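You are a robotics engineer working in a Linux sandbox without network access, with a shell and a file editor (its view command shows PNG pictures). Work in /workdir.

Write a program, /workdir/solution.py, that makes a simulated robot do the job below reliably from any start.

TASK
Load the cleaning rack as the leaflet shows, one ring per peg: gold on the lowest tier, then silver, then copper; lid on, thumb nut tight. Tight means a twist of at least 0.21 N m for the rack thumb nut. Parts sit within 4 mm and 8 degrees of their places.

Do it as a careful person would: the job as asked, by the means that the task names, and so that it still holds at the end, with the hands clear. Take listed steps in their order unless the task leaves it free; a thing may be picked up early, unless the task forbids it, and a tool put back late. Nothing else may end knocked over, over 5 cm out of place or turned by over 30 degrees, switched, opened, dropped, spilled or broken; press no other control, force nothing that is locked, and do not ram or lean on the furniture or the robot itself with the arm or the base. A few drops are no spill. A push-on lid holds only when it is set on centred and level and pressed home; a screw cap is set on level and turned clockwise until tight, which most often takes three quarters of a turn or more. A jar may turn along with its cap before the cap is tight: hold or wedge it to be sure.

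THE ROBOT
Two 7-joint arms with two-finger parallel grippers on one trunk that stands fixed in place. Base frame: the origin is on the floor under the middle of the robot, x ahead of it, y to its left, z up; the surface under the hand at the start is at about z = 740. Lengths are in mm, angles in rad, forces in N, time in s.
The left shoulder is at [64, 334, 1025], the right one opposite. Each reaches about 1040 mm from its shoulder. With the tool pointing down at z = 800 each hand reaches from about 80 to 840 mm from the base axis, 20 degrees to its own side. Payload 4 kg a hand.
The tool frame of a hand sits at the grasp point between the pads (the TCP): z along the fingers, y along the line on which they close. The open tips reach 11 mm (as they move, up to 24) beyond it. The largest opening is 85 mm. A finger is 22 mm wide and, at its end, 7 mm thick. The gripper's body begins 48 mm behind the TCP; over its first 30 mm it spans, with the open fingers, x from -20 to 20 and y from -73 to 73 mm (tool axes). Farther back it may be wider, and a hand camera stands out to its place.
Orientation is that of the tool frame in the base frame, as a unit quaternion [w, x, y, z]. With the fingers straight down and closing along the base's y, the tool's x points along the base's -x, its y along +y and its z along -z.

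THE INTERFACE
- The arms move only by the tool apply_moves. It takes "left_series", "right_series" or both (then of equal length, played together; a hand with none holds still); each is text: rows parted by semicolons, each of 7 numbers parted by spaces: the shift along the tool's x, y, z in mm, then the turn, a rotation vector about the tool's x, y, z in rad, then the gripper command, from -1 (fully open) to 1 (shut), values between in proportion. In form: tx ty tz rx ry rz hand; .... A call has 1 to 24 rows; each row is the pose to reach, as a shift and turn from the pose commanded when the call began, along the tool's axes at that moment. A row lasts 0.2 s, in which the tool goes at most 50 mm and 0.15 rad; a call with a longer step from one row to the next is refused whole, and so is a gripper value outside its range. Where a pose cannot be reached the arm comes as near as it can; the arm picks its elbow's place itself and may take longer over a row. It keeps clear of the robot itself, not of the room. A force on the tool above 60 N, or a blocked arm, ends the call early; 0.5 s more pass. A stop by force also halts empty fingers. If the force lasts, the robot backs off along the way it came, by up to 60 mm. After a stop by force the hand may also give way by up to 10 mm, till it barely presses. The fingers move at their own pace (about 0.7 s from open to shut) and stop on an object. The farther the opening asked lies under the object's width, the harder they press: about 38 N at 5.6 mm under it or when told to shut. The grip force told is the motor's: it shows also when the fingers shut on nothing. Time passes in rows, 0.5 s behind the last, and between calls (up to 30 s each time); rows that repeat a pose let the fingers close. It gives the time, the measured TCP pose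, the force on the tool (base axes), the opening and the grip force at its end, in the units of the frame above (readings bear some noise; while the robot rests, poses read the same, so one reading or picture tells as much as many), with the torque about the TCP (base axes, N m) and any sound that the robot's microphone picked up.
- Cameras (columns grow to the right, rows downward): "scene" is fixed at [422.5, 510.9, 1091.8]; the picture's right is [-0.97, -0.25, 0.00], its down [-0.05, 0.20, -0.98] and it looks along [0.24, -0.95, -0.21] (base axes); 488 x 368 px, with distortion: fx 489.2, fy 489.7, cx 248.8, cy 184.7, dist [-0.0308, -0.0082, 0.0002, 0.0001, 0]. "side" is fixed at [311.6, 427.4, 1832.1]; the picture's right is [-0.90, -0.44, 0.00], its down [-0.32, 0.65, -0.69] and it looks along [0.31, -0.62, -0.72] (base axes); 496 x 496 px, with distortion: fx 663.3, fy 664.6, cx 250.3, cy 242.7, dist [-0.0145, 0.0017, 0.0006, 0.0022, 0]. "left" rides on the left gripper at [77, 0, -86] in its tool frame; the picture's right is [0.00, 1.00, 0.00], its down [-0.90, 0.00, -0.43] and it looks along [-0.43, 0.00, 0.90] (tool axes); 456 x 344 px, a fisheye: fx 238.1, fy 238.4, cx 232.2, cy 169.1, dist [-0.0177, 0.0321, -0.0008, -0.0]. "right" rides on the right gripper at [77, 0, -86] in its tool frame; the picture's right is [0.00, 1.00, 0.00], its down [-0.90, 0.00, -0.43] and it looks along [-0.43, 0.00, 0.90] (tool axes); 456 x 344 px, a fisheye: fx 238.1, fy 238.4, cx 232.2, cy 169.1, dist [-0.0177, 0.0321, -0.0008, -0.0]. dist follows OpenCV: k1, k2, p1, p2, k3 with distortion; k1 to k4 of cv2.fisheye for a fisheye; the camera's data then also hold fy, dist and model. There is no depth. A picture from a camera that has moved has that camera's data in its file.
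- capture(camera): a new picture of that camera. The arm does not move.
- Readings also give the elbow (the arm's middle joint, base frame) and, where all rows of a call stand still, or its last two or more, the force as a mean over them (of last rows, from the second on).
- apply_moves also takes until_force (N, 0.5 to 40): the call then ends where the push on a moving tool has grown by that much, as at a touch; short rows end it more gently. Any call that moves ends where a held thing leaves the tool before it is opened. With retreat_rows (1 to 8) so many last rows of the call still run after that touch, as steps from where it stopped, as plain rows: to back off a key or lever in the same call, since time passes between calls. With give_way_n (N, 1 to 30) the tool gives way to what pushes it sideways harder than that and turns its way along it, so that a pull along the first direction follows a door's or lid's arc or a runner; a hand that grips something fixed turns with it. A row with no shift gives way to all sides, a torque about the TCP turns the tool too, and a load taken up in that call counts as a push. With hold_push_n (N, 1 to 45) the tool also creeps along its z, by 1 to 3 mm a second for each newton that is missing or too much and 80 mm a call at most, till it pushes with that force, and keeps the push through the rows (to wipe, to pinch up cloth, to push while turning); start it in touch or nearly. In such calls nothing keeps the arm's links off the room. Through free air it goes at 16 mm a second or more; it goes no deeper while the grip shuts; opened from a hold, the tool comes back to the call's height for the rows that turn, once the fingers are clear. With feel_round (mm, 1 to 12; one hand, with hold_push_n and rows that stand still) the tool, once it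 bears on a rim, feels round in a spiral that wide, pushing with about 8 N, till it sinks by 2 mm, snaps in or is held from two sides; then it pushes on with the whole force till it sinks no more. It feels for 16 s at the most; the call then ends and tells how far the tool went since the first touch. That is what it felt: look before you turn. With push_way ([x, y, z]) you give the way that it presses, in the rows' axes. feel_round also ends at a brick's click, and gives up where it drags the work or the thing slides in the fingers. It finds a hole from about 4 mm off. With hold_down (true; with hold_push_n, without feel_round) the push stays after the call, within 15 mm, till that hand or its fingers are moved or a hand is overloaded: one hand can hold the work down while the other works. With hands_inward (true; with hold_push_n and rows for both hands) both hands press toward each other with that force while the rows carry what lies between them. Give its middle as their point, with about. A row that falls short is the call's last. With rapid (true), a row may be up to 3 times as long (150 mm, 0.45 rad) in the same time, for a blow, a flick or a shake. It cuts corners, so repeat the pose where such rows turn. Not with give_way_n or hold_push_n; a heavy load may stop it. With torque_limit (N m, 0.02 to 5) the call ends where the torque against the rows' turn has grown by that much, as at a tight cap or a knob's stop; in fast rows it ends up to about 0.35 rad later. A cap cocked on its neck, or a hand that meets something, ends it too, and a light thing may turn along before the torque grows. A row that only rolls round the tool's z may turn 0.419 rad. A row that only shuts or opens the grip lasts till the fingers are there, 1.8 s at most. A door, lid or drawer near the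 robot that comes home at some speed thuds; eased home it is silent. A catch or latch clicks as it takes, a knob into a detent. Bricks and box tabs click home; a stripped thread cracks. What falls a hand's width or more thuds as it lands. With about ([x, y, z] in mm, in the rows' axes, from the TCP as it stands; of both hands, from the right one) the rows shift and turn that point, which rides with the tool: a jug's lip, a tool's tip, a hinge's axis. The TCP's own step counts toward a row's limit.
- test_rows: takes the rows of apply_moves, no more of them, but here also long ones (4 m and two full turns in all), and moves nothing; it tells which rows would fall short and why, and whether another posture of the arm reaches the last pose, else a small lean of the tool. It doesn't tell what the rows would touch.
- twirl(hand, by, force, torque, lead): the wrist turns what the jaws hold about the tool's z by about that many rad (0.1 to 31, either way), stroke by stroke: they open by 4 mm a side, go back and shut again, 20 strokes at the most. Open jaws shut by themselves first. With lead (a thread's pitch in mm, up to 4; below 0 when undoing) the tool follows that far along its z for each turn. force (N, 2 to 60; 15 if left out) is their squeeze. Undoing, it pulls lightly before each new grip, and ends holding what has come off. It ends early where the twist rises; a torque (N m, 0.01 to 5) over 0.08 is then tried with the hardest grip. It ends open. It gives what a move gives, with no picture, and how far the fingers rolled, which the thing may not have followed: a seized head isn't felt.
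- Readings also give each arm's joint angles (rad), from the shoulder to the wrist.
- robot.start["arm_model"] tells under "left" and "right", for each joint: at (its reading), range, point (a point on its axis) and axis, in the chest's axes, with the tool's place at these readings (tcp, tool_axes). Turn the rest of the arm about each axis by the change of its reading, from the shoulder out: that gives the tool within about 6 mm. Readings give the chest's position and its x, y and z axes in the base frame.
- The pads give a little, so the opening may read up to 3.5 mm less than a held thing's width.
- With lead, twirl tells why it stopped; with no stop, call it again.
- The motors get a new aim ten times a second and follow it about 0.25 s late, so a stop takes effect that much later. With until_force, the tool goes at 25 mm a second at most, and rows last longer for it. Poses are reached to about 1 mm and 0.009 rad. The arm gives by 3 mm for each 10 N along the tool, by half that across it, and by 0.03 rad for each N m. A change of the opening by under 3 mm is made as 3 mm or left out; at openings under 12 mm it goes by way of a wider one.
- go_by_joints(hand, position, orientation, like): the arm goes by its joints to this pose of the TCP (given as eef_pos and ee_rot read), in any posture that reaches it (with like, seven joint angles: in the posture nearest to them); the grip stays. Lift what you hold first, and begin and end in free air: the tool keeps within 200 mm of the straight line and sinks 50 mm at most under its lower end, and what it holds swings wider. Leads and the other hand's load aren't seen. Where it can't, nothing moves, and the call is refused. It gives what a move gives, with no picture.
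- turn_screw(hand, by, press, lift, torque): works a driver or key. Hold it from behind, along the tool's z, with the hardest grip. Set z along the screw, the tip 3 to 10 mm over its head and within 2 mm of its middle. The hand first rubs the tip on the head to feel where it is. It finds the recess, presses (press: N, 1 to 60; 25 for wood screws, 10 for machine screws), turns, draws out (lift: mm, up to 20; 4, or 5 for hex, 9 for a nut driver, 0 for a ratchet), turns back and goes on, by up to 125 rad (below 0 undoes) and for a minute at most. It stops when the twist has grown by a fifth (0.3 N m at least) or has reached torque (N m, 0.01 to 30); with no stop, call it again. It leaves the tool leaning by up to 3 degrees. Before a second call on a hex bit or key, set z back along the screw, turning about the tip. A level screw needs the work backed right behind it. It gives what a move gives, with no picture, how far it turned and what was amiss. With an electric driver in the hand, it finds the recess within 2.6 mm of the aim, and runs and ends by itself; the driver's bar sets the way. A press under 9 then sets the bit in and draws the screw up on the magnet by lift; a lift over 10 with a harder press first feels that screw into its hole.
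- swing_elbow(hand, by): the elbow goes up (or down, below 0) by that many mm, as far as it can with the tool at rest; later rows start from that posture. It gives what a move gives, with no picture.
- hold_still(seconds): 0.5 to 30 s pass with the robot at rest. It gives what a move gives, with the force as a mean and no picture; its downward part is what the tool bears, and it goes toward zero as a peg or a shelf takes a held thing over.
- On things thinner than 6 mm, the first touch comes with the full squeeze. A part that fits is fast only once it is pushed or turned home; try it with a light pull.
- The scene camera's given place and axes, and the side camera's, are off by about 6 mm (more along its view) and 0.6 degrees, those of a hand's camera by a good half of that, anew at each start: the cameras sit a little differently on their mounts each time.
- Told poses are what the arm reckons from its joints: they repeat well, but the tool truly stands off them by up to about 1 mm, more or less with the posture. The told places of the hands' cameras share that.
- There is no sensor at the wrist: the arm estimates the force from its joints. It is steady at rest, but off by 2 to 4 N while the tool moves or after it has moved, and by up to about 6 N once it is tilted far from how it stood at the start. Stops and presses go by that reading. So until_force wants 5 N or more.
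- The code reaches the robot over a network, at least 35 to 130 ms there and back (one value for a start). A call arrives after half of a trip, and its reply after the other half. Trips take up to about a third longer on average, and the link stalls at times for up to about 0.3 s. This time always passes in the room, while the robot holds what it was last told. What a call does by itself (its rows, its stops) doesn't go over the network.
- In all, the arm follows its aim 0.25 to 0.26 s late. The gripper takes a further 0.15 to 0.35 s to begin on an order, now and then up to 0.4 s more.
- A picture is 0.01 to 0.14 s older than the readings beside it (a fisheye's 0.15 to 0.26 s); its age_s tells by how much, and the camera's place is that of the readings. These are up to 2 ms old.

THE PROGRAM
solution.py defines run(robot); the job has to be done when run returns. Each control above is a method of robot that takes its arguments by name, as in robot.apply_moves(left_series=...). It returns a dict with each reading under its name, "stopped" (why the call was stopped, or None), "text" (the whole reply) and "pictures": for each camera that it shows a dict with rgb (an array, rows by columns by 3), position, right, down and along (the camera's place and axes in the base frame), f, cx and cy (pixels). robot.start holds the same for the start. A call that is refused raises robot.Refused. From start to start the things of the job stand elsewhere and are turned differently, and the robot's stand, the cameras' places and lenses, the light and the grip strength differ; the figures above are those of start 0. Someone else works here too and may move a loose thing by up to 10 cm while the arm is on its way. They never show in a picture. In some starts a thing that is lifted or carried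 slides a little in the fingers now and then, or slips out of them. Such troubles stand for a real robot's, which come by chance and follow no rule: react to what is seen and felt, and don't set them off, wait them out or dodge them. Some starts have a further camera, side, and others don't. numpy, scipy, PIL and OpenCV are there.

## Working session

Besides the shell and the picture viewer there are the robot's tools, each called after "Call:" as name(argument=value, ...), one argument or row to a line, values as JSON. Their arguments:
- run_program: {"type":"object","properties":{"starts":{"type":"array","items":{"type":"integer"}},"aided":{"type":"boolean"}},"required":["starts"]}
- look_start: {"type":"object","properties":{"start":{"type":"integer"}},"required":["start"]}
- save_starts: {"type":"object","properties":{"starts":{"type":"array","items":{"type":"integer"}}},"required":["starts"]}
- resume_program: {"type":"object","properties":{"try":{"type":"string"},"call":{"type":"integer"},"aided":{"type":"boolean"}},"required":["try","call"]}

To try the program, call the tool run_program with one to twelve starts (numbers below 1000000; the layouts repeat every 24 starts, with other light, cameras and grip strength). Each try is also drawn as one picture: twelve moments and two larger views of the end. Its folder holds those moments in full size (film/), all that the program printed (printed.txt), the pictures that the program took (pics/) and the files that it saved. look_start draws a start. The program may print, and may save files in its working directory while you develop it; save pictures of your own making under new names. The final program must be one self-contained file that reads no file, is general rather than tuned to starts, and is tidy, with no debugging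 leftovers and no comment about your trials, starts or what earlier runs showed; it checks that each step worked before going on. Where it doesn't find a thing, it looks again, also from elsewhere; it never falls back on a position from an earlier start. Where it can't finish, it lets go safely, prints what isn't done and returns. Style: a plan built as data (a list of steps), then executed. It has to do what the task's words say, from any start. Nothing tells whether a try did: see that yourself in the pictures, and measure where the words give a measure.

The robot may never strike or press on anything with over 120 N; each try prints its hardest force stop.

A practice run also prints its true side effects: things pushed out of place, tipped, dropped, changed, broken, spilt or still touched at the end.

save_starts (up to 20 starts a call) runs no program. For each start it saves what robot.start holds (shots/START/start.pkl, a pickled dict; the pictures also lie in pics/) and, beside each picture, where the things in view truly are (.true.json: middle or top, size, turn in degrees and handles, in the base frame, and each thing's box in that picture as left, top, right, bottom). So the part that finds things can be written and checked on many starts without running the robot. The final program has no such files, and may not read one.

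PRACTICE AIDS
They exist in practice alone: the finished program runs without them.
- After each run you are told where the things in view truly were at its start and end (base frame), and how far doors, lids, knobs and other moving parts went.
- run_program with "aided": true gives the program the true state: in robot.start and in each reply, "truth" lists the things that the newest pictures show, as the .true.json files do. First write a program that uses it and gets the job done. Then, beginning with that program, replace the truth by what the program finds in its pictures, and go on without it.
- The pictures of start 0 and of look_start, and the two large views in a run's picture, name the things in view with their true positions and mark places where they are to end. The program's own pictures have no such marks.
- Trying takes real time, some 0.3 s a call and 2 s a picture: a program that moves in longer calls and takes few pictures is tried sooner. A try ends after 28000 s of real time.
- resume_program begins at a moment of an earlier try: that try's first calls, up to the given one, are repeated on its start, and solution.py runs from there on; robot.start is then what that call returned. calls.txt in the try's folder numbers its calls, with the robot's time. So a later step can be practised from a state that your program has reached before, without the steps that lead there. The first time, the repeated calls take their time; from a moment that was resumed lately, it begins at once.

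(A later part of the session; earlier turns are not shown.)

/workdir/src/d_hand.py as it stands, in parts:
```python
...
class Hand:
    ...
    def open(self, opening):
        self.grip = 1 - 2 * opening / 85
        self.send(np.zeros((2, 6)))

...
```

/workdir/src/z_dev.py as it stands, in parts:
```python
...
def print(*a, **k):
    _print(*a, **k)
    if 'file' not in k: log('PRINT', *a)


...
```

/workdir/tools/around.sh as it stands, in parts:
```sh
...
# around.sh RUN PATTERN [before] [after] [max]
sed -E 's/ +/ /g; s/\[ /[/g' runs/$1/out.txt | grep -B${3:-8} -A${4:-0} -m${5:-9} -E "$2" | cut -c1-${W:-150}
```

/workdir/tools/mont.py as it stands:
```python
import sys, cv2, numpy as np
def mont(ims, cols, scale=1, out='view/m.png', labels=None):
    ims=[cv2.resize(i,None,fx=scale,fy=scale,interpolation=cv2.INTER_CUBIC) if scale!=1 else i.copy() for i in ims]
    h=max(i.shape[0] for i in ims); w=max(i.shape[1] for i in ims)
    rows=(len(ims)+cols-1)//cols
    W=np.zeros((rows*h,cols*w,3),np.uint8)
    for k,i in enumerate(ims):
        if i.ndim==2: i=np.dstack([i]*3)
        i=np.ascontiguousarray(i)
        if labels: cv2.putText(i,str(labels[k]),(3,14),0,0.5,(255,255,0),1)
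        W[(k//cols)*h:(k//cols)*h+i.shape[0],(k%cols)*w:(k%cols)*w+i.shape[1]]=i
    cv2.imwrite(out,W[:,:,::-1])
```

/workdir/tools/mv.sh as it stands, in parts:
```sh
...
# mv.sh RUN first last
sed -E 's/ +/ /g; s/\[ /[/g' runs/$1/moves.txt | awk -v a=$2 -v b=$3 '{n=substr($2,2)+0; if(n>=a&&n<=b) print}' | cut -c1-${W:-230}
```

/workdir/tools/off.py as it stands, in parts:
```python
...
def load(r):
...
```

```bash
cd /workdir; ls runs/022_start6/*.py 2>/dev/null; sed -n '/def stroke/,/def is_tight/p;/def roll/,/def is_wound/p' runs/022_start6/solution.py 2>/dev/null; sed -n '365,371p' runs/026_start6/calls.txt | cut -c1-900; head -20 runs/026_start6/calls.txt | cut -c1-300
```

```text
runs/022_start6/solution.py
    def roll(self, angle, step, lift=0.0, **options):
        count = int(abs(angle) / step) + 1
        self.send([np.array([0, 0, -lift, 0, 0, angle]) * k / count for k in range(1, count + 1)], **options)

    def unwind(self, always=False):
        """Takes up the plain posture again if the wrist has wound toward its limits."""
        if always or max(abs(self.joints[k]) for k in (2, 4, 6)) > 1.9:
            self.rise()
            quaternion = np.roll(Rotation.from_matrix(attitude(0, LEAN)).as_quat(), 1)
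            self.note(self.robot.go_by_joints(hand='right', position=HOME.tolist(), orientation=quaternion.tolist(),
                                              like=[0.0, 0.3, 0.0, 1.9, 0.0, 0.2, 0.0]))

    def look(self):
        return View(self.robot.capture(camera='right')['pictures']['right'], self.opening, self.mount)

    def look_from(self, point, heading, lean, height=None):
        """A picture from straight above the point, with the hand at cruising height unless a camera height is given."""
        axes = attitude(heading, lean)
        place = at(point, height or 0.0) - axes @ CAMERA
        self.travel(place if height else at(place, CRUISE), axes)
        return self.look()


@dataclass(frozen=True)
class Kind:
    spot: object
    count: int
    radius: float
    height: float
    floors: tuple  # heights at which its underside may lie, the usual one first
    grip: float  # height of the fingertips above its underside
    width: float  # thickness at the grip


KINDS = {
    'tier': Kind(spot_tiers, 3, TIER_RADIUS, TIER_HEIGHT, (TABLE,), 14.0, 2 * HUB_RADIUS),
    'lid': Kind(spot_lids, 1, TIER_RADIUS, LID_HEIGHT, (TABLE,), 6.0, 2 * HUB_RADIUS),
    'nut': Kind(spot_nuts, 1, NUT_RADIUS, NUT_HEIGHT, (TABLE, TABLE + PAD_HEIGHT), 5.0, 2 * NUT_RADIUS),
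    'ring': Kind(spot_rings, 9, RING_RADIUS, RING_HEIGHT, (TABLE + POST_HEIGHT, TABLE + PAD_HEIGHT, TABLE), 1.0, 2 * RING_RADIUS),
}


def seat(layers):
    """Height at which the next part rests on a rack with so many layers."""
    return TABLE + BASE_HEIGHT + TIER_HEIGHT * min(layers, 3) + LID_HEIGHT * (layers == 4)


def spot_rack(view, centre, reach, layers):
    """Sightings of the uppermost layer of a rack with so many layers."""
    spot = (spot_stands, spot_tiers, spot_tiers, spot_tiers, spot_lids)[layers]
    return spot(view, at(centre, seat(layers - 1) if layers else TABLE), reach)


def clearest(sightings, least=0.0):
    return max((part for part in sightings if part.score > least), key=lambda part: part.score, default=None)


def merge(sightings):
    """One part for each cluster of sightings on the bench, the surest first."""
    clusters = []
    for part in sorted(sightings, key=lambda part: -part.score):
        if (part.place[:2] > BENCH[0]).all() and (part.place[:2] < BENCH[1]).all():
            home = next((cluster for cluster in clusters if apart(cluster[0].place, part.place) < 16), None)
            clusters.append([part]) if home is None else home.append(part)
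    parts = [replace(cluster[0], score=np.linalg.norm([part.score for part in cluster[:3]])) for cluster in clusters]
    return sorted((part for part in parts if part.score > 0.22), key=lambda part: -part.score)


class Job:
    def __init__(self, robot):
        self.robot, self.hand = robot, Hand(robot)
        self.loose, self.posts, self.surveys = [], [], 0
        self.rack, self.rod, self.layers, self.free_pegs, self.nut_on = None, None, 0, [], False
        self.load = None  # the part in the hand, with its place in tool axes and its turn from the heading
        self.turns, self.tightness, self.attempt = 0.0, 0.0, 0

    # Looking

    def remaining(self, name):
        tiers = min(self.layers, 3)
        used = {'tier': tiers, 'lid': self.layers - tiers, 'nut': self.nut_on, 'ring': 3 * tiers - len(self.free_pegs)}
        return KINDS[name].count - used[name] - (self.load is not None and self.load.kind == name)

    def survey(self):
        """Finds the rack and the loose parts, from other viewpoints each time."""
        shift, swing = 35 * spoke(137.0 * self.surveys), 20 * np.sin(2.0 * self.surveys)
        self.surveys += 1
        racks, seen = [], {name: [] for name in KINDS if self.remaining(name) > 0}
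        for x, y in ((540, -560), (700, -560), (700, -380), (700, -200), (540, -200), (540, -380)):
            eye = np.array([x, y, 0]) + shift
            view = self.hand.look_from(eye, radial(eye) + swing, 25)
            ahead = eye + 70 * spoke(radial(eye) + swing)
            racks += spot_rack(view, ahead, 210, self.layers)
            for name in seen:
                seen[name] += KINDS[name].spot(view, at(ahead, KINDS[name].floors[0]), 210)
        lids = merge(seen.get('lid', []))[:1]
        racks = [rack for rack in merge(racks) if all(apart(rack.place, lid.place) > 40 for lid in lids)]
        if not racks:
            raise Setback('the rack is not in sight')
        self.rack = racks[0]
        heights = np.linspace(TABLE, seat(self.layers), 5)
        self.loose = [part for name in seen for part in merge(
            part for part in seen[name]
            if min(apart(part.at_height(z), self.rack.place) for z in heights) > BASE_RADIUS)[:self.remaining(name) + self.attempt]]
        if self.layers == 0:
            self.posts = [part.place for part in self.loose if part.kind == 'ring'][:KINDS['ring'].count]

    def calibrate(self):
        """Finds how the camera sits on the hand from several views of one tier."""
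        tier = max((part for part in self.loose if part.kind == 'tier'), default=None,
                   key=lambda part: min(apart(part.place, self.rack.place), 250) - abs(apart(part.place, SHOULDER) - 620) / 4)
        if tier is None:
            raise Setback('no tier is in sight')
        sightings = []
        for swing, lean, height in ((0, 25, 310), (0, LEAN, 185), (55, 30, 190), (0, 15, 200), (-55, 30, 190)):
            view = self.hand.look_from(tier.place, radial(tier.place) + swing, lean, TABLE + height)
            seen = self.sight(view, tier, 20)
            if seen is None:
                raise Setback('the tier is not where it was')
            rim = seen.place + PLATE / 2 * UP
            sightings.append((view, view.pixel(rim), view.grain(rim)))

        def misses(x):
            return np.concatenate([(view.remount(x[:6]).pixel(at(x[6:], rim[2])) - pixel) * grain / 0.25
                                   for view, pixel, grain in sightings] + [x[:6] / [3, 3, 5, 0.006, 0.006, 0.006]])

        fit = least_squares(misses, np.r_[np.zeros(6), rim[:2]], x_scale=[1, 1, 1, 0.01, 0.01, 0.01, 1, 1])
        if np.abs(fit.fun[:-6]).max() > 3:
            raise Setback('the views of the tier disagree')
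        self.hand.mount = fit.x[:6]

    def sight(self, view, part, reach):
        kind = KINDS[part.kind]
        return clearest([seen for z in kind.floors for seen in kind.spot(view, at(part.place, z), reach)], 0.18)

    def inspect(self, heading=None):
        """Looks straight down on the rack and notes where it stands and what it holds."""
        self.hand.unwind()
        for _ in range(3):
            near = self.rack.place
            view = self.hand.look_from(near, radial(near) if heading is None else heading, 12)
            tops = ((layers, clearest(spot_rack(view, near, 20, layers), least))
                    for layers, least in ((4, 0.45), (3, 0.35), (2, 0.35), (1, 0.35), (0, 0.25)))
            layers, top = next(((layers, top) for layers, top in tops if top), (None, None))
            if top is None:
                raise Setback('the rack is not where it was')
            self.rack, self.layers = top, layers
            if apart(near, top.place) < 5:
                break
        tips = [tip.place for tip in discs(view, view.rgb, 'rod', at(top.place, ROD_TOP), -1, 2, [ROD_RADIUS])
                if tip.score > 0.3 and apart(tip.place, top.place) < 1.3]
        nut = clearest([nut for z in (0, THREAD_LENGTH) for nut in spot_nuts(view, at(top.place, seat(4) + z), 4)], 0.35)
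        self.nut_on = layers == 4 and nut is not None
        self.rod = nut.place if self.nut_on else tips[0] if tips else top.place
        self.free_pegs = []
        if top.kind == 'tier':
            plate = blueness(view, top.place + PLATE * UP, 12, 42)
            self.free_pegs = [peg for peg in top.turn + np.array([0, 120, 240]) if blueness(
                view, top.place + PEG_ORBIT * spoke(peg) + (PLATE + RING_HEIGHT) * UP, 9.3, 10.7, 50) > 0.55 * plate]

    # Planning

    def things(self, but=None, rack=None):
        """What stands on the bench, as upright cylinders (middle, radius, top)."""
        rack = self.rack.place if rack is None else rack
        others = [(part.place, KINDS[part.kind].radius, part.place[2] + KINDS[part.kind].height) for part in self.loose]
        others += [(post, HUB_RADIUS, TABLE + POST_HEIGHT) for post in self.posts]
        return [(rack, BASE_RADIUS, seat(self.layers)), (rack, ROD_RADIUS, ROD_TOP)] + [
            thing for thing in others if but is None or 12 < apart(thing[0], but.place) < 120]

    def best_heading(self, part, cost=lambda heading: 0.0, rack=None, least_gap=3):
        """Heading from which the hand gets at the part most freely, or None."""
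        kind, things, rated = KINDS[part.kind], self.things(part, rack), []
        for swing in range(-75, 76, 5):
            heading = radial(part.place) + swing
            axes = attitude(heading, LEAN)
            place = part.place + kind.grip * UP - axes @ lowest_corner(kind.width)
            if within_reach(place, axes) and within_reach(at(place, CRUISE), axes):
                gap = clearance(place, axes, kind.width + 14, things)
                if gap > least_gap:
                    rated.append((min(gap, 18) - (swing / 30 - 1.5 * np.sin(2 * self.attempt)) ** 2 - cost(heading), heading))
        return max(rated)[1] if rated else None

    def free_spots(self, near, radius, things):
        """Places on the mat with that much room round them, the nearest first."""
        spots = level_grid(at(near, TABLE), 240, 5).reshape(-1, 3)
        free = (spots[:, :2] > [570, -560]).all(1) & (spots[:, :2] < [820, -160]).all(1)
        for middle, size, _ in things + [(post, 38, 0) for post in self.posts]:
            free &= np.linalg.norm((spots - middle)[:, :2], axis=1) > radius + size
        return sorted(spots[free], key=lambda spot: apart(spot, near))

    def heading_for(self, turn_in_hand, name):
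        """Heading over the rack that lines a tier's pegs, or the lid's holes, up with the pegs below."""
        ahead = radial(self.rack.place)
        aim = self.rack.turn if self.layers else ahead
        return ahead + {'tier': wrap(aim - turn_in_hand - ahead, 120), 'lid': wrap(aim - turn_in_hand - ahead, 60)}.get(name, 0)

    def nearest_peg(self):
        """Heading that faces the rod across the handiest free peg, counted from straight ahead."""
        return min((wrap(peg + 180 - radial(self.rack.place)) for peg in self.free_pegs), key=abs)

    # Handling

    def pinch(self, point, heading, width, leeway=0.0):
        """Takes hold with the fingertips at the point, or up to the leeway above it if they touch down there."""
        hand, axes = self.hand, attitude(heading, LEAN)
        place = point - axes @ lowest_corner(width)
        hand.open(width + 14)
        if hand.miss(at(place, hand.place[2]), axes) > 15:
            hand.travel(place + 20 * UP, axes)
        if not hand.lower(hand.place[2] - place[2], 5, 10, place - hand.place):
            if hand.place[2] > place[2] + leeway:
                raise Setback('the fingers met something')
            hand.go((hand.place + UP, axes))
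        hand.open(0)
        if abs(hand.opening - width) > 3:
            raise Setback('the grip missed')

    def let_go(self, spread=14):
        self.hand.open(min(self.hand.opening + spread, 85))
        self.load = None
        self.hand.rise()

    def pinpoint(self, part, heading):
        """Looks at a loose part from afar, then from just above it with the hand open; tells whether it is there."""
        hand, kind, axes = self.hand, KINDS[part.kind], attitude(heading, LEAN)
        hand.grip = 1 - 2 * (kind.width + 14) / 85
        ahead = radial(part.place)
        first = self.sight(hand.look_from(part.place - 70 * spoke(ahead), ahead, 25), part, 20)
        if first is None and part.score > 0.5:
            raise Setback(f'the {part.kind} is not where it was')
        first = first or part
        hand.travel(at(first.place, kind.floors[0] + kind.grip + 32) - axes @ lowest_corner(kind.width), axes)
        second = self.sight(hand.look(), first, 10)
        if second is None:
            return False
        z = second.place[2] + second.higher
        z = next((floor for floor in kind.floors if -3.5 < z - floor < 5), max(z, TABLE))
        part.place, part.turn, part.metal = second.at_height(z), second.turn, second.metal
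        return True

    def fetch(self, name, metal=None):
        """Picks up a loose part, unless the hand holds one already."""
        if self.load is not None:
            return
        hand, kind, ahead = self.hand, KINDS[name], radial(self.rack.place)
        for part in sorted((part for part in self.loose if part.kind == name), key=lambda part: (
                part.metal != metal, apart(part.place, self.rack.place) if name == 'tier' else -part.score)):
            heading = self.best_heading(part, lambda h: ((self.heading_for(part.turn - h, name) - ahead) / 30) ** 2)
            if heading is not None:
                if self.pinpoint(part, heading) and part.metal == metal:
                    self.pinch(part.place + kind.grip * UP, heading, kind.width, PAD_HEIGHT + 1)
                    self.loose.remove(part)
                    underside = at(part.place, (hand.place + hand.axes @ lowest_corner(kind.width))[2] - kind.grip)
                    self.load = replace(part, place=hand.axes.T @ (underside - hand.place), turn=part.turn - heading)
                    return hand.rise()
        raise Setback(f'no {metal or "loose"} {name} can be taken')

    def underside(self):
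        return self.hand.place + self.hand.axes @ self.load.place

    def regard(self):
        """Looks at the load and notes how it sits in the fingers now; a ring is too small to show its height."""
        hand, view, name = self.hand, self.hand.look(), self.load.kind
        slides = (0,) if name == 'ring' else (0, 6, 12, -6)
        seen = clearest([seen for slide in slides for seen in KINDS[name].spot(view, self.underside() - slide * UP, 8)], 0.18)
        if seen is None:
            self.put_down()
            raise Setback(f'the {name} sits badly in the fingers')
        z, expected = seen.place[2] + seen.higher, self.underside()[2]
        place = seen.at_height(expected if name == 'ring' or abs(z - expected) < 2.5 else z)
        self.load.place, self.load.turn = hand.axes.T @ (place - hand.place), seen.turn - bearing(hand.axes[:, 0])
< truncated lines 274-300 >
...ad.turn, name)
            self.carry(at(self.rod, CRUISE + (attitude(0, LEAN) @ self.load.place)[2]), heading)
            if abs(wrap(self.heading_for(self.load.turn, name) - heading, 60)) < 2.5:
                break
        hand.lower(self.underside()[2] - ROD_TOP - 5, 5, 10, self.rod - self.underside())
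        for _ in range(4):
            for goal, step in ((max(ROD_TOP - 18, rest - 4), 1.2), (rest - 4, 5)):
                if self.underside()[2] > goal + 2 and not hand.lower(self.underside()[2] - goal, step, 7):
                    break
            if abs(self.underside()[2] - rest) > 2.5:
                self.regard()
            if self.underside()[2] < rest + (2.5 if name == 'nut' else 4):
                return self.let_go(16)
            hand.send(np.zeros((2, 6)), hold_push_n=8, feel_round=3, push_way=(hand.axes.T @ -UP).tolist())
        raise Setback(f'the {name} does not go down the rod')

    def recover(self):
        """Frees the hand and takes stock again."""
        hand = self.hand
        if self.load is None or hand.opening < KINDS[self.load.kind].width - 4:
            self.let_go(10)
        hand.rise()
        hand.unwind()
        self.survey()

    # Steps

    def make_ready(self):
        start = pose_of(self.robot.start, 'left')
        rows = [[*start[1].T @ (place - start[0]), 0, 0, 0, -1] for place, _ in line(start, (LEFT_HOME, start[1]), 40)]
        self.robot.apply_moves(left_series=series(rows))
        self.hand.unwind(always=True)

    def stack(self, layers):
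        self.fetch('lid' if layers == 4 else 'tier')
        self.thread(seat(layers - 1))

    def has_layers(self, layers):
        self.inspect()
        return self.layers == layers

    def spin_tier(self):
        """Turns the top tier by a third, which brings the peg behind the rod to the front."""
        hand, way = self.hand, np.sign(self.nearest_peg())
        hub, headings = self.rack.place + 16 * UP, radial(self.rack.place) + way * np.linspace(60, -60, 21)
        self.pinch(hub, headings[0], 2 * HUB_RADIUS)
        grip = hand.axes.T @ (at(hub, hand.place[2]) - hand.place)
        path = [(at(hub, hand.place[2] + 1.5) - attitude(h, LEAN) @ grip, attitude(h, LEAN)) for h in headings]
        hand.go(*path, (path[-1][0] - 1.5 * UP, path[-1][1]))
        self.let_go()
        self.inspect()

    def load_peg(self, metal, _):
        if abs(self.nearest_peg()) > 75:
            if self.load is not None:
                self.put_down()
            self.spin_tier()
        self.fetch('ring', metal)
        self.inspect(radial(self.rack.place) + self.nearest_peg())
        if abs(self.nearest_peg()) > 80:
            raise Setback('no free peg is within reach')
        heading = radial(self.rack.place) + self.nearest_peg()
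        view = self.carry(self.rack.place - PEG_ORBIT * spoke(heading) + (PLATE + 26) * UP, heading)
        tier = clearest(spot_tiers(view, self.rack.place, 6), 0.25)
        if tier is None:
            raise Setback('the rack is not where it was')
        peg = tier.place + PEG_ORBIT * spoke(heading + 180 + wrap(tier.turn - heading - 180, 120))
        self.hand.lower(24.5, 3, 7, peg - self.underside())
        if self.underside()[2] > tier.place[2] + PEG_HEIGHT - 8:
            raise Setback('the ring does not go down the peg')
        self.let_go(9)

    def has_rings(self, _, count):
        self.inspect()
        return 3 - len(self.free_pegs) >= count

    def make_room(self):
        """Shifts the rack if an upright hand could not reach it, or if it shields the nut."""
        nuts = [part for part in self.loose if part.kind == 'nut']

        def suits(place, margin):
            return apart(place, SHOULDER) < 686 - margin and all(
                self.best_heading(nut, rack=place, least_gap=4 + margin) is not None for nut in nuts)

        if suits(self.rod, 0):
            return
        hand, heading = self.hand, radial(self.rod)
        spots = self.free_spots(self.rod, BASE_RADIUS + 2, self.things()[2:])
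        spot = next((spot for spot in spots if suits(spot, 4)), None)
        if spot is None:
            raise Setback('there is no room for the rack')
        self.pinch(at(self.rod, seat(4) + 2.5), heading, 2 * ROD_RADIUS)
        lifted = hand.place + 5 * UP
        hand.go((lifted, hand.axes), (lifted + at(spot - self.rod, 0), hand.axes), step=5, until_force=15)
        hand.lower(6, 1, 7)
        self.let_go()
        self.rack.place = at(spot, self.rack.place[2])
        self.inspect()

    def start_nut(self):
        if self.load is None:
            self.make_room()
        self.fetch('nut')
        self.thread(seat(4) + THREAD_LENGTH)
        self.turns = 0.0

    def has_nut(self):
        self.inspect()
        return self.nut_on

    def tighten(self):
        """Screws the nut down in strokes, pressing on it so that the rack does not turn along."""
        hand, height, seated = self.hand, seat(4) + 28, THREAD_LENGTH / PITCH
        hand.open(45)
        hand.travel(at(self.rod, height), attitude(radial(self.rod), 0))
        limit, idle = max(self.turns, seated) + 1.5, [hand.twist]
        while self.tightness < TIGHT + 0.04 and self.turns < limit:
            hand.roll(hand.joints[6] - 2.3, 0.4, height - hand.place[2])
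            idle.append(hand.twist)
            hand.open(0)
            idle.append(hand.twist)
            if abs(hand.opening - 2 * NUT_RADIUS) > 3:
                raise Setback('the grip missed the nut')
            hand.send(np.zeros((4, 6)), hold_push_n=8)
            twists = []
            while hand.joints[6] > -2.2 and hand.place[2] > height - 12 and self.tightness < TIGHT + 0.09:
                free_run = min(2 * np.pi * (seated - 0.4 - self.turns), hand.joints[6] + 2.3)
                angle = 0.035 if twists and np.mean(twists[-2:]) > 0.13 else max(free_run, 0.17)
                hand.roll(angle, 0.2, hold_push_n=8)
                if hand.stopped:
                    raise Setback(hand.stopped)
                self.turns += angle / (2 * np.pi)
                twists.append(hand.twist - np.mean(idle))
                self.tightness = max(self.tightness, sum(twists[-5:]) / 5)
            hand.open(45)
            idle.append(hand.twist)
        hand.rise()

    def is_tight(self):
        return self.has_nut() and self.tightness >= TIGHT + 0.04

    def withdraw(self):
        if self.load is not None:
            self.put_down()
        self.let_go()
        self.hand.travel(HOME, attitude(0, 25))


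@dataclass(frozen=True)
class Step:
    goal: str
    act: object
    done: object = None
    details: tuple = ()


PLAN = [
    Step('hands ready', Job.make_ready),
    Step('parts found', Job.survey),
    Step('camera calibrated', Job.calibrate),
    Step('parts located', Job.survey),
    *(step for layers, metal in enumerate(('gold', 'silver', 'copper'), 1) for step in (
        Step(f'tier {layers} on the rod', Job.stack, Job.has_layers, (layers,)),
        *(Step(f'{metal} ring {count} on its peg', Job.load_peg, Job.has_rings, (metal, count)) for count in (1, 2, 3)))),
    Step('lid on', Job.stack, Job.has_layers, (4,)),
    Step('thumb nut on the rod', Job.start_nut, Job.has_nut),
    Step('thumb nut tight', Job.tighten, Job.is_tight),
]
ATTEMPTS = 6


def carry_out(job, step):
    for job.attempt in range(ATTEMPTS):
        try:
            if job.attempt:
                job.recover()
                if step.done and step.done(job, *step.details):
                    return True
            step.act(job, *step.details)
            if step.done is None or step.done(job, *step.details):
                return True
            raise Setback('the check failed')
        except (Setback, job.robot.Refused) as trouble:
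            print(f'{step.goal}: not yet ({trouble})')
    return False


def run(robot):
    job = Job(robot)
    undone = list(PLAN)
    while undone and carry_out(job, undone[0]):
        undone.pop(0)
    try:
        job.withdraw()
    except (Setback, robot.Refused) as trouble:
        print(f'The hand could not withdraw: {trouble}')
    if undone:
        print('Not done: ' + ', '.join(step.goal for step in undone))
    else:
        print(f'The rack is loaded and the nut took {job.tightness:.2f} N m.')


import sys, pickle, functools, traceback, time
np.set_printoptions(precision=1, suppress=True, linewidth=220)
DEV = dict(truth=[], clock=0.0, calls=0, depth=0, job=None, looks=0)
KEYS = ('stand', 'tier', 'lid', 'nut', 'ring')


def _fmt(x):
    if isinstance(x, Part):
        t = _near(x)
        e = '' if t is None else ' e%s' % (x.place - at(t['centre'], t['foot_top_z'][0]))
        return '%s%s %.2f h%.1f t%.0f%s' % (x.metal or x.kind, x.place, x.score, x.higher, x.turn, e)
    if isinstance(x, (float, np.floating)): return '%.2f' % x
    if isinstance(x, (list, tuple)): return '(' + ', '.join(map(_fmt, x)) + ')'
    if isinstance(x, View): return 'v'
    if callable(x): return 'f'
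    return str(x)


def _near(p):
    T = [t for t in DEV['truth'] if p.kind in t['name'] and any(k in t['name'] for k in ('rack', 'peg tier', 'plain'))]
    t = min(T, key=lambda t: np.linalg.norm(at(t['centre'], t['foot_top_z'][0]) - p.place), default=None)
    return t if t and apart(t['centre'], p.place) < 25 else None


def log(*a):
    with open('out.txt', 'a') as f:
        print('%5.0f #%d' % (DEV['clock'], DEV['calls']), ' ' * DEV['depth'] + ' '.join(map(_fmt, a)), file=f)


class Proxy:
    def __init__(s, robot):
        s._r = robot; s.start = robot.start; s.Refused = robot.Refused; s.known = {}

    def __getattr__(s, name):
        def call(**kw):
            try:
                r = getattr(s._r, name)(**kw)
            except s._r.Refused as e:
                log('REFUSED', name, str(e)[:300]); raise
            DEV['calls'] += 1; DEV['clock'] = r.get('clock', DEV['clock'])
            if name == 'capture':
                DEV['truth'] = r.get('truth') or []
                h = DEV['job'].hand; pic = dict(r['pictures']['right']); pic['rgb'] = cv2.imencode('.png', pic['rgb'])[1]
                with open('looks.pkl', 'ab') as f:
                    pickle.dump(dict(tag=DEV.get('tag'), pic=pic, p=h.place, R=h.axes, w=h.opening, truth=DEV['truth'], mount=h.mount, call=DEV['calls']), f)
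                DEV['looks'] += 1
            else:
                extra = [l[:200] for l in r['text'].split('\n') if l and not l.startswith(('left', 'right_', 'chest', 'clock', 'right joints', 'truth'))]
                p, R = pose_of(r, 'right')
                with open('moves.txt', 'a') as f:
                    print('%6.1f #%d' % (r['clock'], DEV['calls']), DEV.get('tag'), 'n', kw.get('right_series', '').count(';') + 1, p, 'h %.0f l %.0f' % (wrap(bearing(R[:, 0]) - radial(p)), np.degrees(np.arccos(min(1, -R[2, 2])))),
                          'q', np.degrees(r['right_joint angles']).round().astype(int), 'f', np.array(r['right_contact_force']), 'mz', r['right_moment'][2], 'w', r['right_gripper_width'], r['right_gripper_force'],
                          {k: v for k, v in kw.items() if 'series' not in k and k not in ('push_way', 'like', 'position', 'orientation')} or '', r['stopped'] or '', extra or '', file=f)
                if (r['stopped'] and 'until_force' not in kw) or [l for l in extra if not l.startswith('stopped')]:
                    log('NOTE', r['stopped'] or '', str(extra)[:300])
            return r
        return call


def _trace(cls, name, after=None, show=True):
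    fn = getattr(cls, name)

    @functools.wraps(fn)
    def wrapped(self, *a, **k):
        old = DEV.get('tag'); DEV['tag'] = name if cls is Job and name not in ('sight',) else old
        DEV['depth'] += 1
        try:
            r = fn(self, *a, **k)
        finally:
            DEV['depth'] -= 1; DEV['tag'] = old
        if show: log(name, *(after(self, r, *a) if after else (*a, '->', r)))
        return r
    setattr(cls, name, wrapped)


def _rod(j):
    t = [t for t in DEV['truth'] if 'rack stand' in t['name']]
    return (j.rod - t[0]['centre'])[:2] if t else ''


def _rackstate(j):
    return [(t['name'].split()[-2 if 'ring' in t['name'] else -1], t['foot_top_z'][0], t['yaw'], t['tilt']) for t in DEV['truth'] if apart(t['centre'], j.rack.place) < 40][-4:]


_trace(Job, 'survey', lambda j, r: ('rack', j.rack, [(p.metal or p.kind, int(p.place[0]), int(p.place[1]), round(float(p.score), 1)) for p in j.loose]))
_trace(Job, 'calibrate', lambda j, r: (j.hand.mount[:3], 1000 * j.hand.mount[3:]))
_trace(Job, 'sight', lambda j, r, *a: (r,))
_trace(Job, 'inspect', lambda j, r, *a: ('L', j.layers, j.rack, 'rod', (j.rod - j.rack.place)[:2], 'e', _rod(j), 'free', len(j.free_pegs), 'nut', j.nut_on))
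_trace(Job, 'pinpoint', lambda j, r, p, h: (p, 'swing', wrap(h - radial(p.place))))
_trace(Job, 'regard', lambda j, r, *a: (replace(j.load, place=j.underside()), 'hold', j.load.place, 'tilt', (_near(replace(j.load, place=j.underside())) or {}).get('tilt')))
_trace(Job, 'pinch', lambda j, r, *a: (j.hand.opening,))
_trace(Hand, 'lower', lambda h, r, d, *a: (np.array(a[2])[:2] if a[2:] else '', d, r, 'z', h.place[2]))
for _n in ('put_down', 'recover', 'spin_tier', 'make_room', 'thread'): _trace(Job, _n, lambda j, r, *a: ())
for _n in ('stack', 'load_peg', 'start_nut', 'make_ready', 'withdraw'): _trace(Job, _n, show=False)
_trace(Job, 'tighten', lambda j, r: ('turns', j.turns, 'tightness', j.tightness))
PLAN = [replace(s, act=getattr(Job, s.act.__name__)) for s in PLAN]
_carry_out, _run, _print, _init = carry_out, run, print, Job.__init__


def _newinit(self, robot):
    _init(self, robot); DEV['job'] = self
    if RESUME: RESUME(self)


Job.__init__ = _newinit


def carry_out(job, step):
    log('==', step.goal)
    with open('states.pkl', 'ab') as f:
        pickle.dump((step.goal, DEV['calls'], {k: ([vars(p) for p in v] if k == 'loose' else vars(v) if isinstance(v, Part) else v) for k, v in vars(job).items() if k not in ('robot', 'hand')}, job.hand.mount, job.hand.grip), f)
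    return _carry_out(job, step)


def print(*a, **k):
    _print(*a, **k)
    if 'file' not in k: log('PRINT', *a)


def run(robot):
    t = time.process_time()
    try:
        _run(Proxy(robot))
    except Exception:
        log('CRASH', traceback.format_exc()); raise
    log('END looks', DEV['looks'], 'cpu', time.process_time() - t)


RESUME = None
365 716.2 s apply_moves
366 718.6 s apply_moves
367 720.4 s apply_moves
368 722.8 s apply_moves
369 728.2 s apply_moves
370 729.6 s apply_moves
371 731.4 s apply_moves
1 2.1 s apply_moves
2 10.4 s go_by_joints
3 12.4 s apply_moves
4 12.6 s capture
5 15.0 s apply_moves
6 15.1 s capture
7 17.7 s apply_moves
8 17.8 s capture
9 20.3 s apply_moves
10 20.4 s capture
11 22.6 s apply_moves
12 22.7 s capture
13 25.0 s apply_moves
14 25.1 s capture
15 27.3 s apply_moves
16 28.3 s apply_moves
17 28.4 s capture
18 30.4 s apply_moves
19 36.6 s apply_moves
20 36.8 s capture
```

```bash
cd /workdir; cat tools/off.py | head -30; cat > tools/t18.py <<'E'
exec(open('tools/off.py').read())
import glob
for r in sys.argv[1:]:
    L=load(r); out=[]
    for l in L:
        T={t['name']:t for t in l['truth']}
        n=T.get('rack thumb nut'); s=T.get('cleaning rack stand')
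        if n and s and n['centre'][2]>860 and np.hypot(*(np.array(n['centre'])-s['centre'])[:2])<2 and n['centre'][2]<882:
            v=(l['call'],n['foot_top_z'][0],round((n['yaw']-s['yaw'])%360,1),s['yaw'])
            if not out or abs(out[-1][2]-v[2])>0.6: out.append(v)
    print(r,out)
E
python3 tools/t18.py 022_start6 026_start6 020_start0 020_start3 021_start{1,4,5,7,13,15,17} 022_start{21,8,9,11,2,10}
```

```text
import pickle,sys,glob
sys.path.insert(0,'tools')
from mont import mont
for f in sorted(glob.glob('src/[a-y]_*.py')): exec(open(f).read())
np.set_printoptions(precision=2,suppress=True,linewidth=200)
def load(r):
    d=glob.glob(f'runs/{r}')+glob.glob(f'runs/{r}*')
    try: return pickle.load(open(d[0]+'/log.pkl','rb'))
    except FileNotFoundError: pass
    L=[]; f=open(d[0]+'/looks.pkl','rb')
    while True:
        try: l=pickle.load(f)
        except EOFError: return L
        l['pic']['rgb']=cv2.imdecode(l['pic']['rgb'],1); L.append(l)
def vw(l): return View(l['pic'],l['w'],l.get('mount',np.zeros(6)))
def plan(v,c,half=55,step=0.4):
    im,_=v.sample(v.rgb,level_grid(c,half,step)); return np.clip(im,0,255).astype(np.uint8)
def tr(l,name): return [t for t in l['truth'] if name in t['name']]
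022_start6 [(356, 869.0, 61.0, -107.0), (438, 862.0, 42.0, -108.0)]
026_start6 [(522, 862.0, 27.0, -112.0), (750, 862.0, 13.0, -167.0), (935, 862.0, 8.0, -176.0), (1101, 862.0, 4.0, 157.0)]
020_start0 [(456, 869.0, 142.0, 83.0), (548, 862.0, 108.0, 79.0)]
020_start3 [(351, 869.0, 314.0, -75.0), (433, 862.0, 296.0, -77.0)]
021_start1 [(435, 869.0, 120.0, -87.0), (532, 862.0, 92.0, -89.0)]
021_start4 [(367, 869.0, 350.0, 107.0), (401, 866.0, 57.0, 71.0), (488, 862.0, 320.0, 50.0)]
021_start5 [(350, 869.0, 41.0, -4.0), (477, 862.0, 17.0, -38.0)]
021_start7 [(455, 869.0, 353.0, -97.0), (541, 862.0, 328.0, -100.0)]
021_start13 [(387, 869.0, 21.0, 157.0), (433, 864.0, 10.0, 102.0), (552, 862.0, 357.0, -167.0)]
021_start15 [(529, 869.0, 221.0, -68.0), (569, 866.0, 30.0, 177.0), (714, 862.0, 214.0, 20.0), (749, 862.0, 195.0, 19.0)]
021_start17 [(348, 869.0, 69.0, 176.0), (429, 862.0, 51.0, 174.0)]
022_start21 [(360, 869.0, 11.0, -137.0), (448, 862.0, 348.0, -139.0), (477, 862.0, 346.0, -139.0)]
022_start8 [(370, 869.0, 60.0, 8.0), (455, 862.0, 32.0, 7.0)]
022_start9 [(358, 869.0, 122.0, 155.0), (445, 862.0, 98.0, 148.0)]
022_start11 [(350, 869.0, 79.0, -85.0), (433, 862.0, 56.0, -87.0)]
022_start2 []
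022_start10 []
```

```bash
cd /workdir; cat > tools/t19.py <<'E'
import sys,re
for r in sys.argv[1:]:
    rows=[]
    for l in open(f'runs/{r}/moves.txt'):
        if ' tighten ' not in l: continue
        q7=int(re.search(r'q \[([^\]]*)\]',l).group(1).split()[-1]); mz=float(re.search(r'mz (\S+)',l).group(1)); w,g=map(float,re.search(r' w (\S+) (\S+)',l).groups())
        z=float(re.search(r'\[([^\]]*)\]',l).group(1).split()[2])
        rows.append((q7,mz,w,g,z))
    strokes=[];cur=[]
    for x in rows:
        if x[2]<35: cur.append(x)
        elif cur: strokes.append((cur,x)); cur=[]
    print(r,'grip %.0f'%strokes[0][0][0][3],'diffs',' '.join('%.2f'%(c[-1][1]-x[1]) for c,x in strokes))
    for c,x in strokes[-1:]:
        print('    idle %.2f'%c[1][1],' '.join('%d:%.2f'%(a[0],a[1]) for a in c[-9:]),'| %.2f'%x[1])
E
python3 tools/t19.py 022_start6 026_start6 020_start0 020_start3 021_start{1,4,5,7,13,15,17} 022_start{21,8,9,11}; ls runs/02[345]_start10; grep -c tighten runs/02[2345]_start10/moves.txt runs/022_start2/moves.txt; tail -3 runs/022_start{2,10}/printed.txt
```

```text
022_start6 grip 26 diffs -0.06 -0.21 0.01 0.03 0.01 0.01 0.06 0.00 0.32
    idle -0.07 69:-0.02 60:-0.02 51:0.03 42:0.21 32:0.10 24:0.56 22:0.36 20:0.37 18:0.43 | 0.11
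026_start6 grip 26 diffs -0.16 0.00 0.02 -0.02 0.01 0.00 -0.01 0.02 0.05 0.03 0.14 0.12 0.13 0.13 0.10 0.14 0.15 0.11 0.08 0.08 0.13 0.05 0.20 0.18 0.07 0.29 0.16 0.21 0.02 0.11 0.06 0.04 0.18 0.22 0.08 0.21 0.20 0.23 0.03 0.10 0.12 0.01 0.15 0.16 0.15 0.11 0.12 0.22 0.21 0.08 0.26 0.15 0.11 0.31
    idle 0.09 119:0.24 116:0.31 111:0.11 103:0.28 100:0.10 90:0.12 81:0.31 77:0.48 77:0.48 | 0.17
020_start0 grip 38 diffs 0.01 0.04 0.01 0.03 0.03 -0.01 0.04 0.00 0.41
    idle -0.12 17:0.27 15:0.31 13:0.17 11:0.16 9:0.22 7:0.40 5:0.36 3:0.35 1:0.38 | -0.03
020_start3 grip 21 diffs 0.02 0.05 0.02 0.03 0.00 0.04 -0.01 0.00 0.33
    idle 0.05 68:0.07 59:-0.09 50:0.03 41:0.13 32:0.31 30:0.22 28:0.36 26:0.31 24:0.39 | 0.06
021_start1 grip 30 diffs 0.03 0.02 0.05 0.26 0.10 -0.03 -0.02 0.03 0.35
    idle -0.01 14:0.25 12:0.35 10:0.29 8:0.29 6:0.23 4:0.31 3:0.39 0:0.47 -1:0.46 | 0.11
021_start4 grip 41 diffs 0.01 0.03 -0.05 -0.02 0.31 -0.01 -0.03 0.05 0.01 0.38
    idle 0.00 -30:0.26 -31:0.41 -33:0.13 -35:0.13 -44:0.37 -46:0.13 -48:0.37 -50:0.46 -52:0.46 | 0.08
021_start5 grip 28 diffs 0.02 0.01 0.02 0.05 0.04 0.04 0.02 0.00 0.31 0.08
    idle 0.14 75:0.16 66:0.30 57:0.32 55:0.29 53:0.23 52:0.30 50:0.28 48:0.31 46:0.18 | 0.10
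021_start7 grip 36 diffs 0.01 -0.09 0.01 0.09 0.08 0.01 0.01 0.02 0.32
    idle 0.05 20:0.28 19:0.30 17:0.17 15:0.21 13:0.34 11:0.36 9:0.34 8:0.38 6:0.34 | 0.02
021_start13 grip 43 diffs 0.02 0.01 0.05 0.00 -0.03 0.05 -0.09 0.02 0.03 0.01 0.39
    idle 0.03 -96:0.11 -105:0.24 -113:0.32 -115:0.25 -117:0.37 -118:0.35 -120:0.35 -122:0.34 -124:0.42 | 0.03
021_start15 grip 43 diffs 0.07 -0.01 0.09 -0.03 -0.20 -0.20 0.01 -0.09 0.10 0.00 0.03 0.10 0.33
    idle -0.06 118:-0.01 118:-0.06 109:0.26 107:0.22 105:0.21 103:0.34 102:0.31 99:0.28 98:0.43 | 0.10
021_start17 grip 42 diffs -0.03 0.02 0.04 0.02 -0.01 0.21 -0.17 0.08 0.32
    idle -0.01 65:-0.06 56:0.04 47:0.03 38:0.15 29:0.19 27:0.22 25:0.30 24:0.43 22:0.37 | 0.05
022_start21 grip 22 diffs 0.03 0.04 0.01 0.02 0.02 -0.01 0.03 -0.01 0.25 0.19
    idle 0.02 127:-0.04 127:0.02 118:0.03 109:0.26 107:0.39 105:0.34 103:0.33 101:0.20 | 0.01
022_start8 grip 39 diffs 0.02 0.01 0.04 0.02 0.02 0.01 0.03 0.04 0.37
    idle -0.21 58:-0.08 49:0.07 41:-0.17 31:0.06 23:0.09 21:0.09 19:0.28 17:0.29 15:0.27 | -0.10
022_start9 grip 33 diffs -0.03 -0.14 0.01 -0.03 0.02 0.02 0.02 0.00 0.31
    idle -0.25 72:-0.10 63:-0.19 53:-0.12 44:-0.13 35:-0.01 26:0.00 24:0.12 22:0.23 20:0.21 | -0.10
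022_start11 grip 34 diffs -0.13 0.01 0.03 0.06 0.00 0.03 0.02 0.03 0.28
    idle -0.11 47:0.06 38:0.22 30:0.21 28:0.13 19:0.51 17:0.38 14:0.48 13:0.37 11:0.28 | 0.00
runs/023_start10:
calls.txt
film
film.png
printed.txt
solution.py

runs/024_start10:
calls.txt
film
film.png
printed.txt
solution.py

runs/025_start10:
calls.txt
film
film.png
printed.txt
solution.py
runs/022_start10/moves.txt:0
runs/022_start2/moves.txt:0tail: option used in invalid context -- 3
```

```bash
cd /workdir; for r in 021_start4 021_start13 021_start15 021_start5 022_start21 022_start2 022_start10; do echo $r; cat runs/$r/printed.txt | cut -c1-200 | tail -n 5; done; cat > tools/tg.sh <<'E'
#!/bin/bash
# tg.sh RUN first last : compact tighten rows
sed -E 's/ +/ /g; s/\[ /[/g' runs/$1/moves.txt | awk -v a=$2 -v b=$3 '{n=substr($2,2)+0; if(n>=a&&n<=b) print}' | sed -E "s/^ ?[0-9.]+ //; s/\{'hold_push_n': 8.?0?\}/P/; s/ tighten//" | cut -c1-${W:-150}
E
chmod +x tools/tg.sh; tools/tg.sh 021_start4 368 400
```

```text
021_start4
thumb nut tight: not yet (the grip missed the nut)
The rack is loaded and the nut took 0.34 N m.
021_start13
thumb nut on the rod: not yet (no loose nut can be taken)
thumb nut tight: not yet (the grip missed the nut)
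The rack is loaded and the nut took 0.32 N m.
021_start15
lid on: not yet (the lid is not where it was)
lid on: not yet (the lid is not where it was)
thumb nut tight: not yet (the grip missed the nut)
thumb nut tight: not yet (the check failed)
The rack is loaded and the nut took 0.30 N m.
021_start5
The rack is loaded and the nut took 0.29 N m.
022_start21
thumb nut tight: not yet (row 1 steps farther than a row can; nothing moved)
The rack is loaded and the nut took 0.31 N m.
022_start2
lid on: not yet (the rack is not in sight)
lid on: not yet (the rack is not in sight)
lid on: not yet (the rack is not in sight)
lid on: not yet (the rack is not in sight)
Not done: lid on, thumb nut on the rod, thumb nut tight
022_start10
gold ring 3 on its peg: not yet (it found no way there; nothing moved)
gold ring 3 on its peg: not yet (it found no way there; nothing moved)
gold ring 3 on its peg: not yet (it found no way there; nothing moved)
gold ring 3 on its peg: not yet (it found no way there; nothing moved)
Not done: gold ring 3 on its peg, tier 2 on the rod, silver ring 1 on its peg, silver ring 2 on its peg, silver ring 3 on its peg, tier 3 on the rod, copper ring 1 on its peg, copper ring 2 on its peg
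#368 n 2 [687. -319.4 945.1] h 0 l 12 q [-24 50 -55 68 45 69 -27] f [0.2 1.1 2. ] mz 0.02 w 45.6 0.1 
#369 n 3 [743.6 -317.7 945.1] h -0 l 0 q [-6 66 -49 22 44 99 -9] f [-0.5 0.8 0.5] mz -0.21 w 45.6 0.0 
#370 n 5 [743.3 -318.3 889.9] h -0 l 0 q [-10 67 -51 32 46 91 -14] f [-0.5 1.2 1.1] mz 0.09 w 45.6 0.1 {'until_force': 12} 
#371 n 7 [744. -319.2 890.5] h 145 l 0 q [-12 71 -67 32 61 94 129] f [-0.9 0.8 0.7] mz 0.07 w 45.6 0.0 
#372 n 2 [743.7 -318.9 890. ] h 145 l 0 q [-11 71 -67 32 60 95 129] f [-3.2 -0.2 1.2] mz 0.12 w 30.0 40.9 
#373 n 4 [742.9 -319. 889.8] h 145 l 0 q [-12 71 -67 32 60 94 129] f [-4.6 -1. 7.5] mz 0.21 w 30.0 40.6 P 
#374 n 23 [743.7 -319.2 888.6] h -115 l 0 q [-5 64 -26 32 23 87 -122] f [-3.8 -1.7 8.6] mz 0.02 w 30.0 41.0 P 
#375 n 1 [743.2 -319.3 888.4] h -125 l 0 q [-5 63 -24 33 22 86 -131] f [-4. -0.6 8. ] mz -0.05 w 30.0 40.7 P 
#376 n 2 [742.8 -319.5 888.5] h -125 l 0 q [-5 63 -24 34 22 86 -132] f [0.5 1. 0.7] mz -0.06 w 45.2 0.1 
#377 n 12 [745. -317.2 884.9] h 138 l 0 q [-10 69 -58 32 52 92 123] f [-0.3 1. 1.4] mz -0.16 w 45.2 0.0 
#378 n 2 [744.4 -318. 885.4] h 138 l 0 q [-10 69 -58 32 52 92 123] f [-2.6 -0.8 1.7] mz -0.08 w 30.0 40.7 
#379 n 4 [744.5 -318.2 885.3] h 138 l 0 q [-10 69 -58 32 52 92 123] f [-5. -1.5 7.5] mz -0.1 w 30.0 40.9 P 
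#380 n 23 [744.7 -313.9 883.8] h -117 l 0 q [-3 63 -17 33 15 85 -121] f [-3.7 4.1 8. ] mz -0.11 w 30.0 40.8 P 
#381 n 1 [744.6 -313.9 883.8] h -127 l 0 q [-3 63 -15 33 13 85 -131] f [-2.8 1.7 6.7] mz -0.03 w 30.0 40.4 P 
#382 n 2 [744.6 -313.8 883.8] h -127 l 0 q [-3 63 -15 34 13 85 -131] f [-0.4 -0.1 0. ] mz -0.06 w 45.2 0.0 
#383 n 12 [744.2 -321.1 884.7] h 136 l 0 q [-10 68 -50 32 45 90 123] f [-0.3 0.7 -0.1] mz -0.08 w 45.2 0.0 
#384 n 2 [745.4 -318.9 886.4] h 136 l 0 q [-10 68 -50 32 45 90 123] f [2.6 3. 2.9] mz 0.03 w 30.4 40.8 
#385 n 4 [745.9 -318.5 886.2] h 136 l 0 q [-10 68 -50 32 45 90 123] f [3.1 3.2 7.4] mz 0.02 w 30.4 41.0 P 
#386 n 23 [746.5 -316.6 886.3] h -119 l 0 q [-1 62 -8 33 7 85 -121] f [2.1 4.6 6.9] mz 0.03 w 30.4 40.9 P 
#387 n 1 [746.4 -317.3 886.4] h -130 l 1 q [-1 62 -6 33 5 85 -131] f [2.9 4.4 8.1] mz -0.08 w 30.4 40.4 P 
#388 n 2 [746.6 -317.3 886.3] h -130 l 0 q [-1 62 -6 33 5 85 -131] f [-0.5 0.6 0.1] mz -0.03 w 45.6 0.0 
#389 n 12 [742.4 -320.8 882.7] h 133 l 0 q [-10 67 -49 34 45 89 120] f [1.3 2. 1.2] mz -0.08 w 46.0 1.6 
#390 n 2 [742.6 -319.5 884.5] h 133 l 0 q [-10 67 -50 34 45 89 120] f [2.6 3.2 2.6] mz -0.04 w 30.4 40.8 
#391 n 4 [743.2 -318.5 884.2] h 133 l 1 q [-10 67 -50 34 45 89 120] f [2.9 3.9 7. ] mz -0.05 w 30.4 41.0 P 
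#392 n 22 [742.4 -326.8 881.5] h -118 l 1 q [-1 61 -6 36 6 83 -120] f [-0.1 -4.2 8.3] mz 0.08 w 30.0 41.2 P 
#393 n 2 [742.4 -327.1 881.3] h -130 l 1 q [-1 61 -4 36 4 83 -131] f [-2.4 -3.5 8.6] mz 0.0 w 30.0 40.7 P 
#394 n 2 [741.9 -328.4 880.9] h -130 l 1 q [-1 61 -4 36 4 83 -131] f [-1. 0.5 1. ] mz 0.02 w 45.6 0.1 
#395 n 12 [742.8 -311.3 885.5] h 131 l 0 q [-9 67 -48 32 43 90 118] f [-3.9 1.2 2.1] mz -0.03 w 46.0 1.0 
#396 n 2 [742.9 -310.1 884.9] h 131 l 0 q [-9 67 -48 33 43 90 118] f [-3.2 3.7 0.9] mz 0.16 w 0.0 27.4 
#397 recover n 2 [743.3 -309.2 885.3] h 131 l 0 q [-8 67 -48 32 43 90 118] f [-1.8 3.3 1.1] mz 0.15 w 10.0 0.1 
#398 recover n 3 [743.2 -311.5 943.9] h 131 l 0 q [-6 66 -47 22 42 98 122] f [-1.1 -0.2 0.6] mz 0.0 w 10.0 0.0 
#399 recover n 1 [579.7 -350.2 999.9] h 2 l 40 q [-10 11 -7 119 -5 10 8] f [0.5 2.2 1.8] mz -0.36 w 10.0 0.0 {'hand': 'right'} 
#400 survey n 8 [517.9 -571.9 945.4] h -16 l 25 q [-6 21 22 108 1 29 -19] f [-1. 1.2 1. ] mz 0.02 w 10.0 0.1 
```

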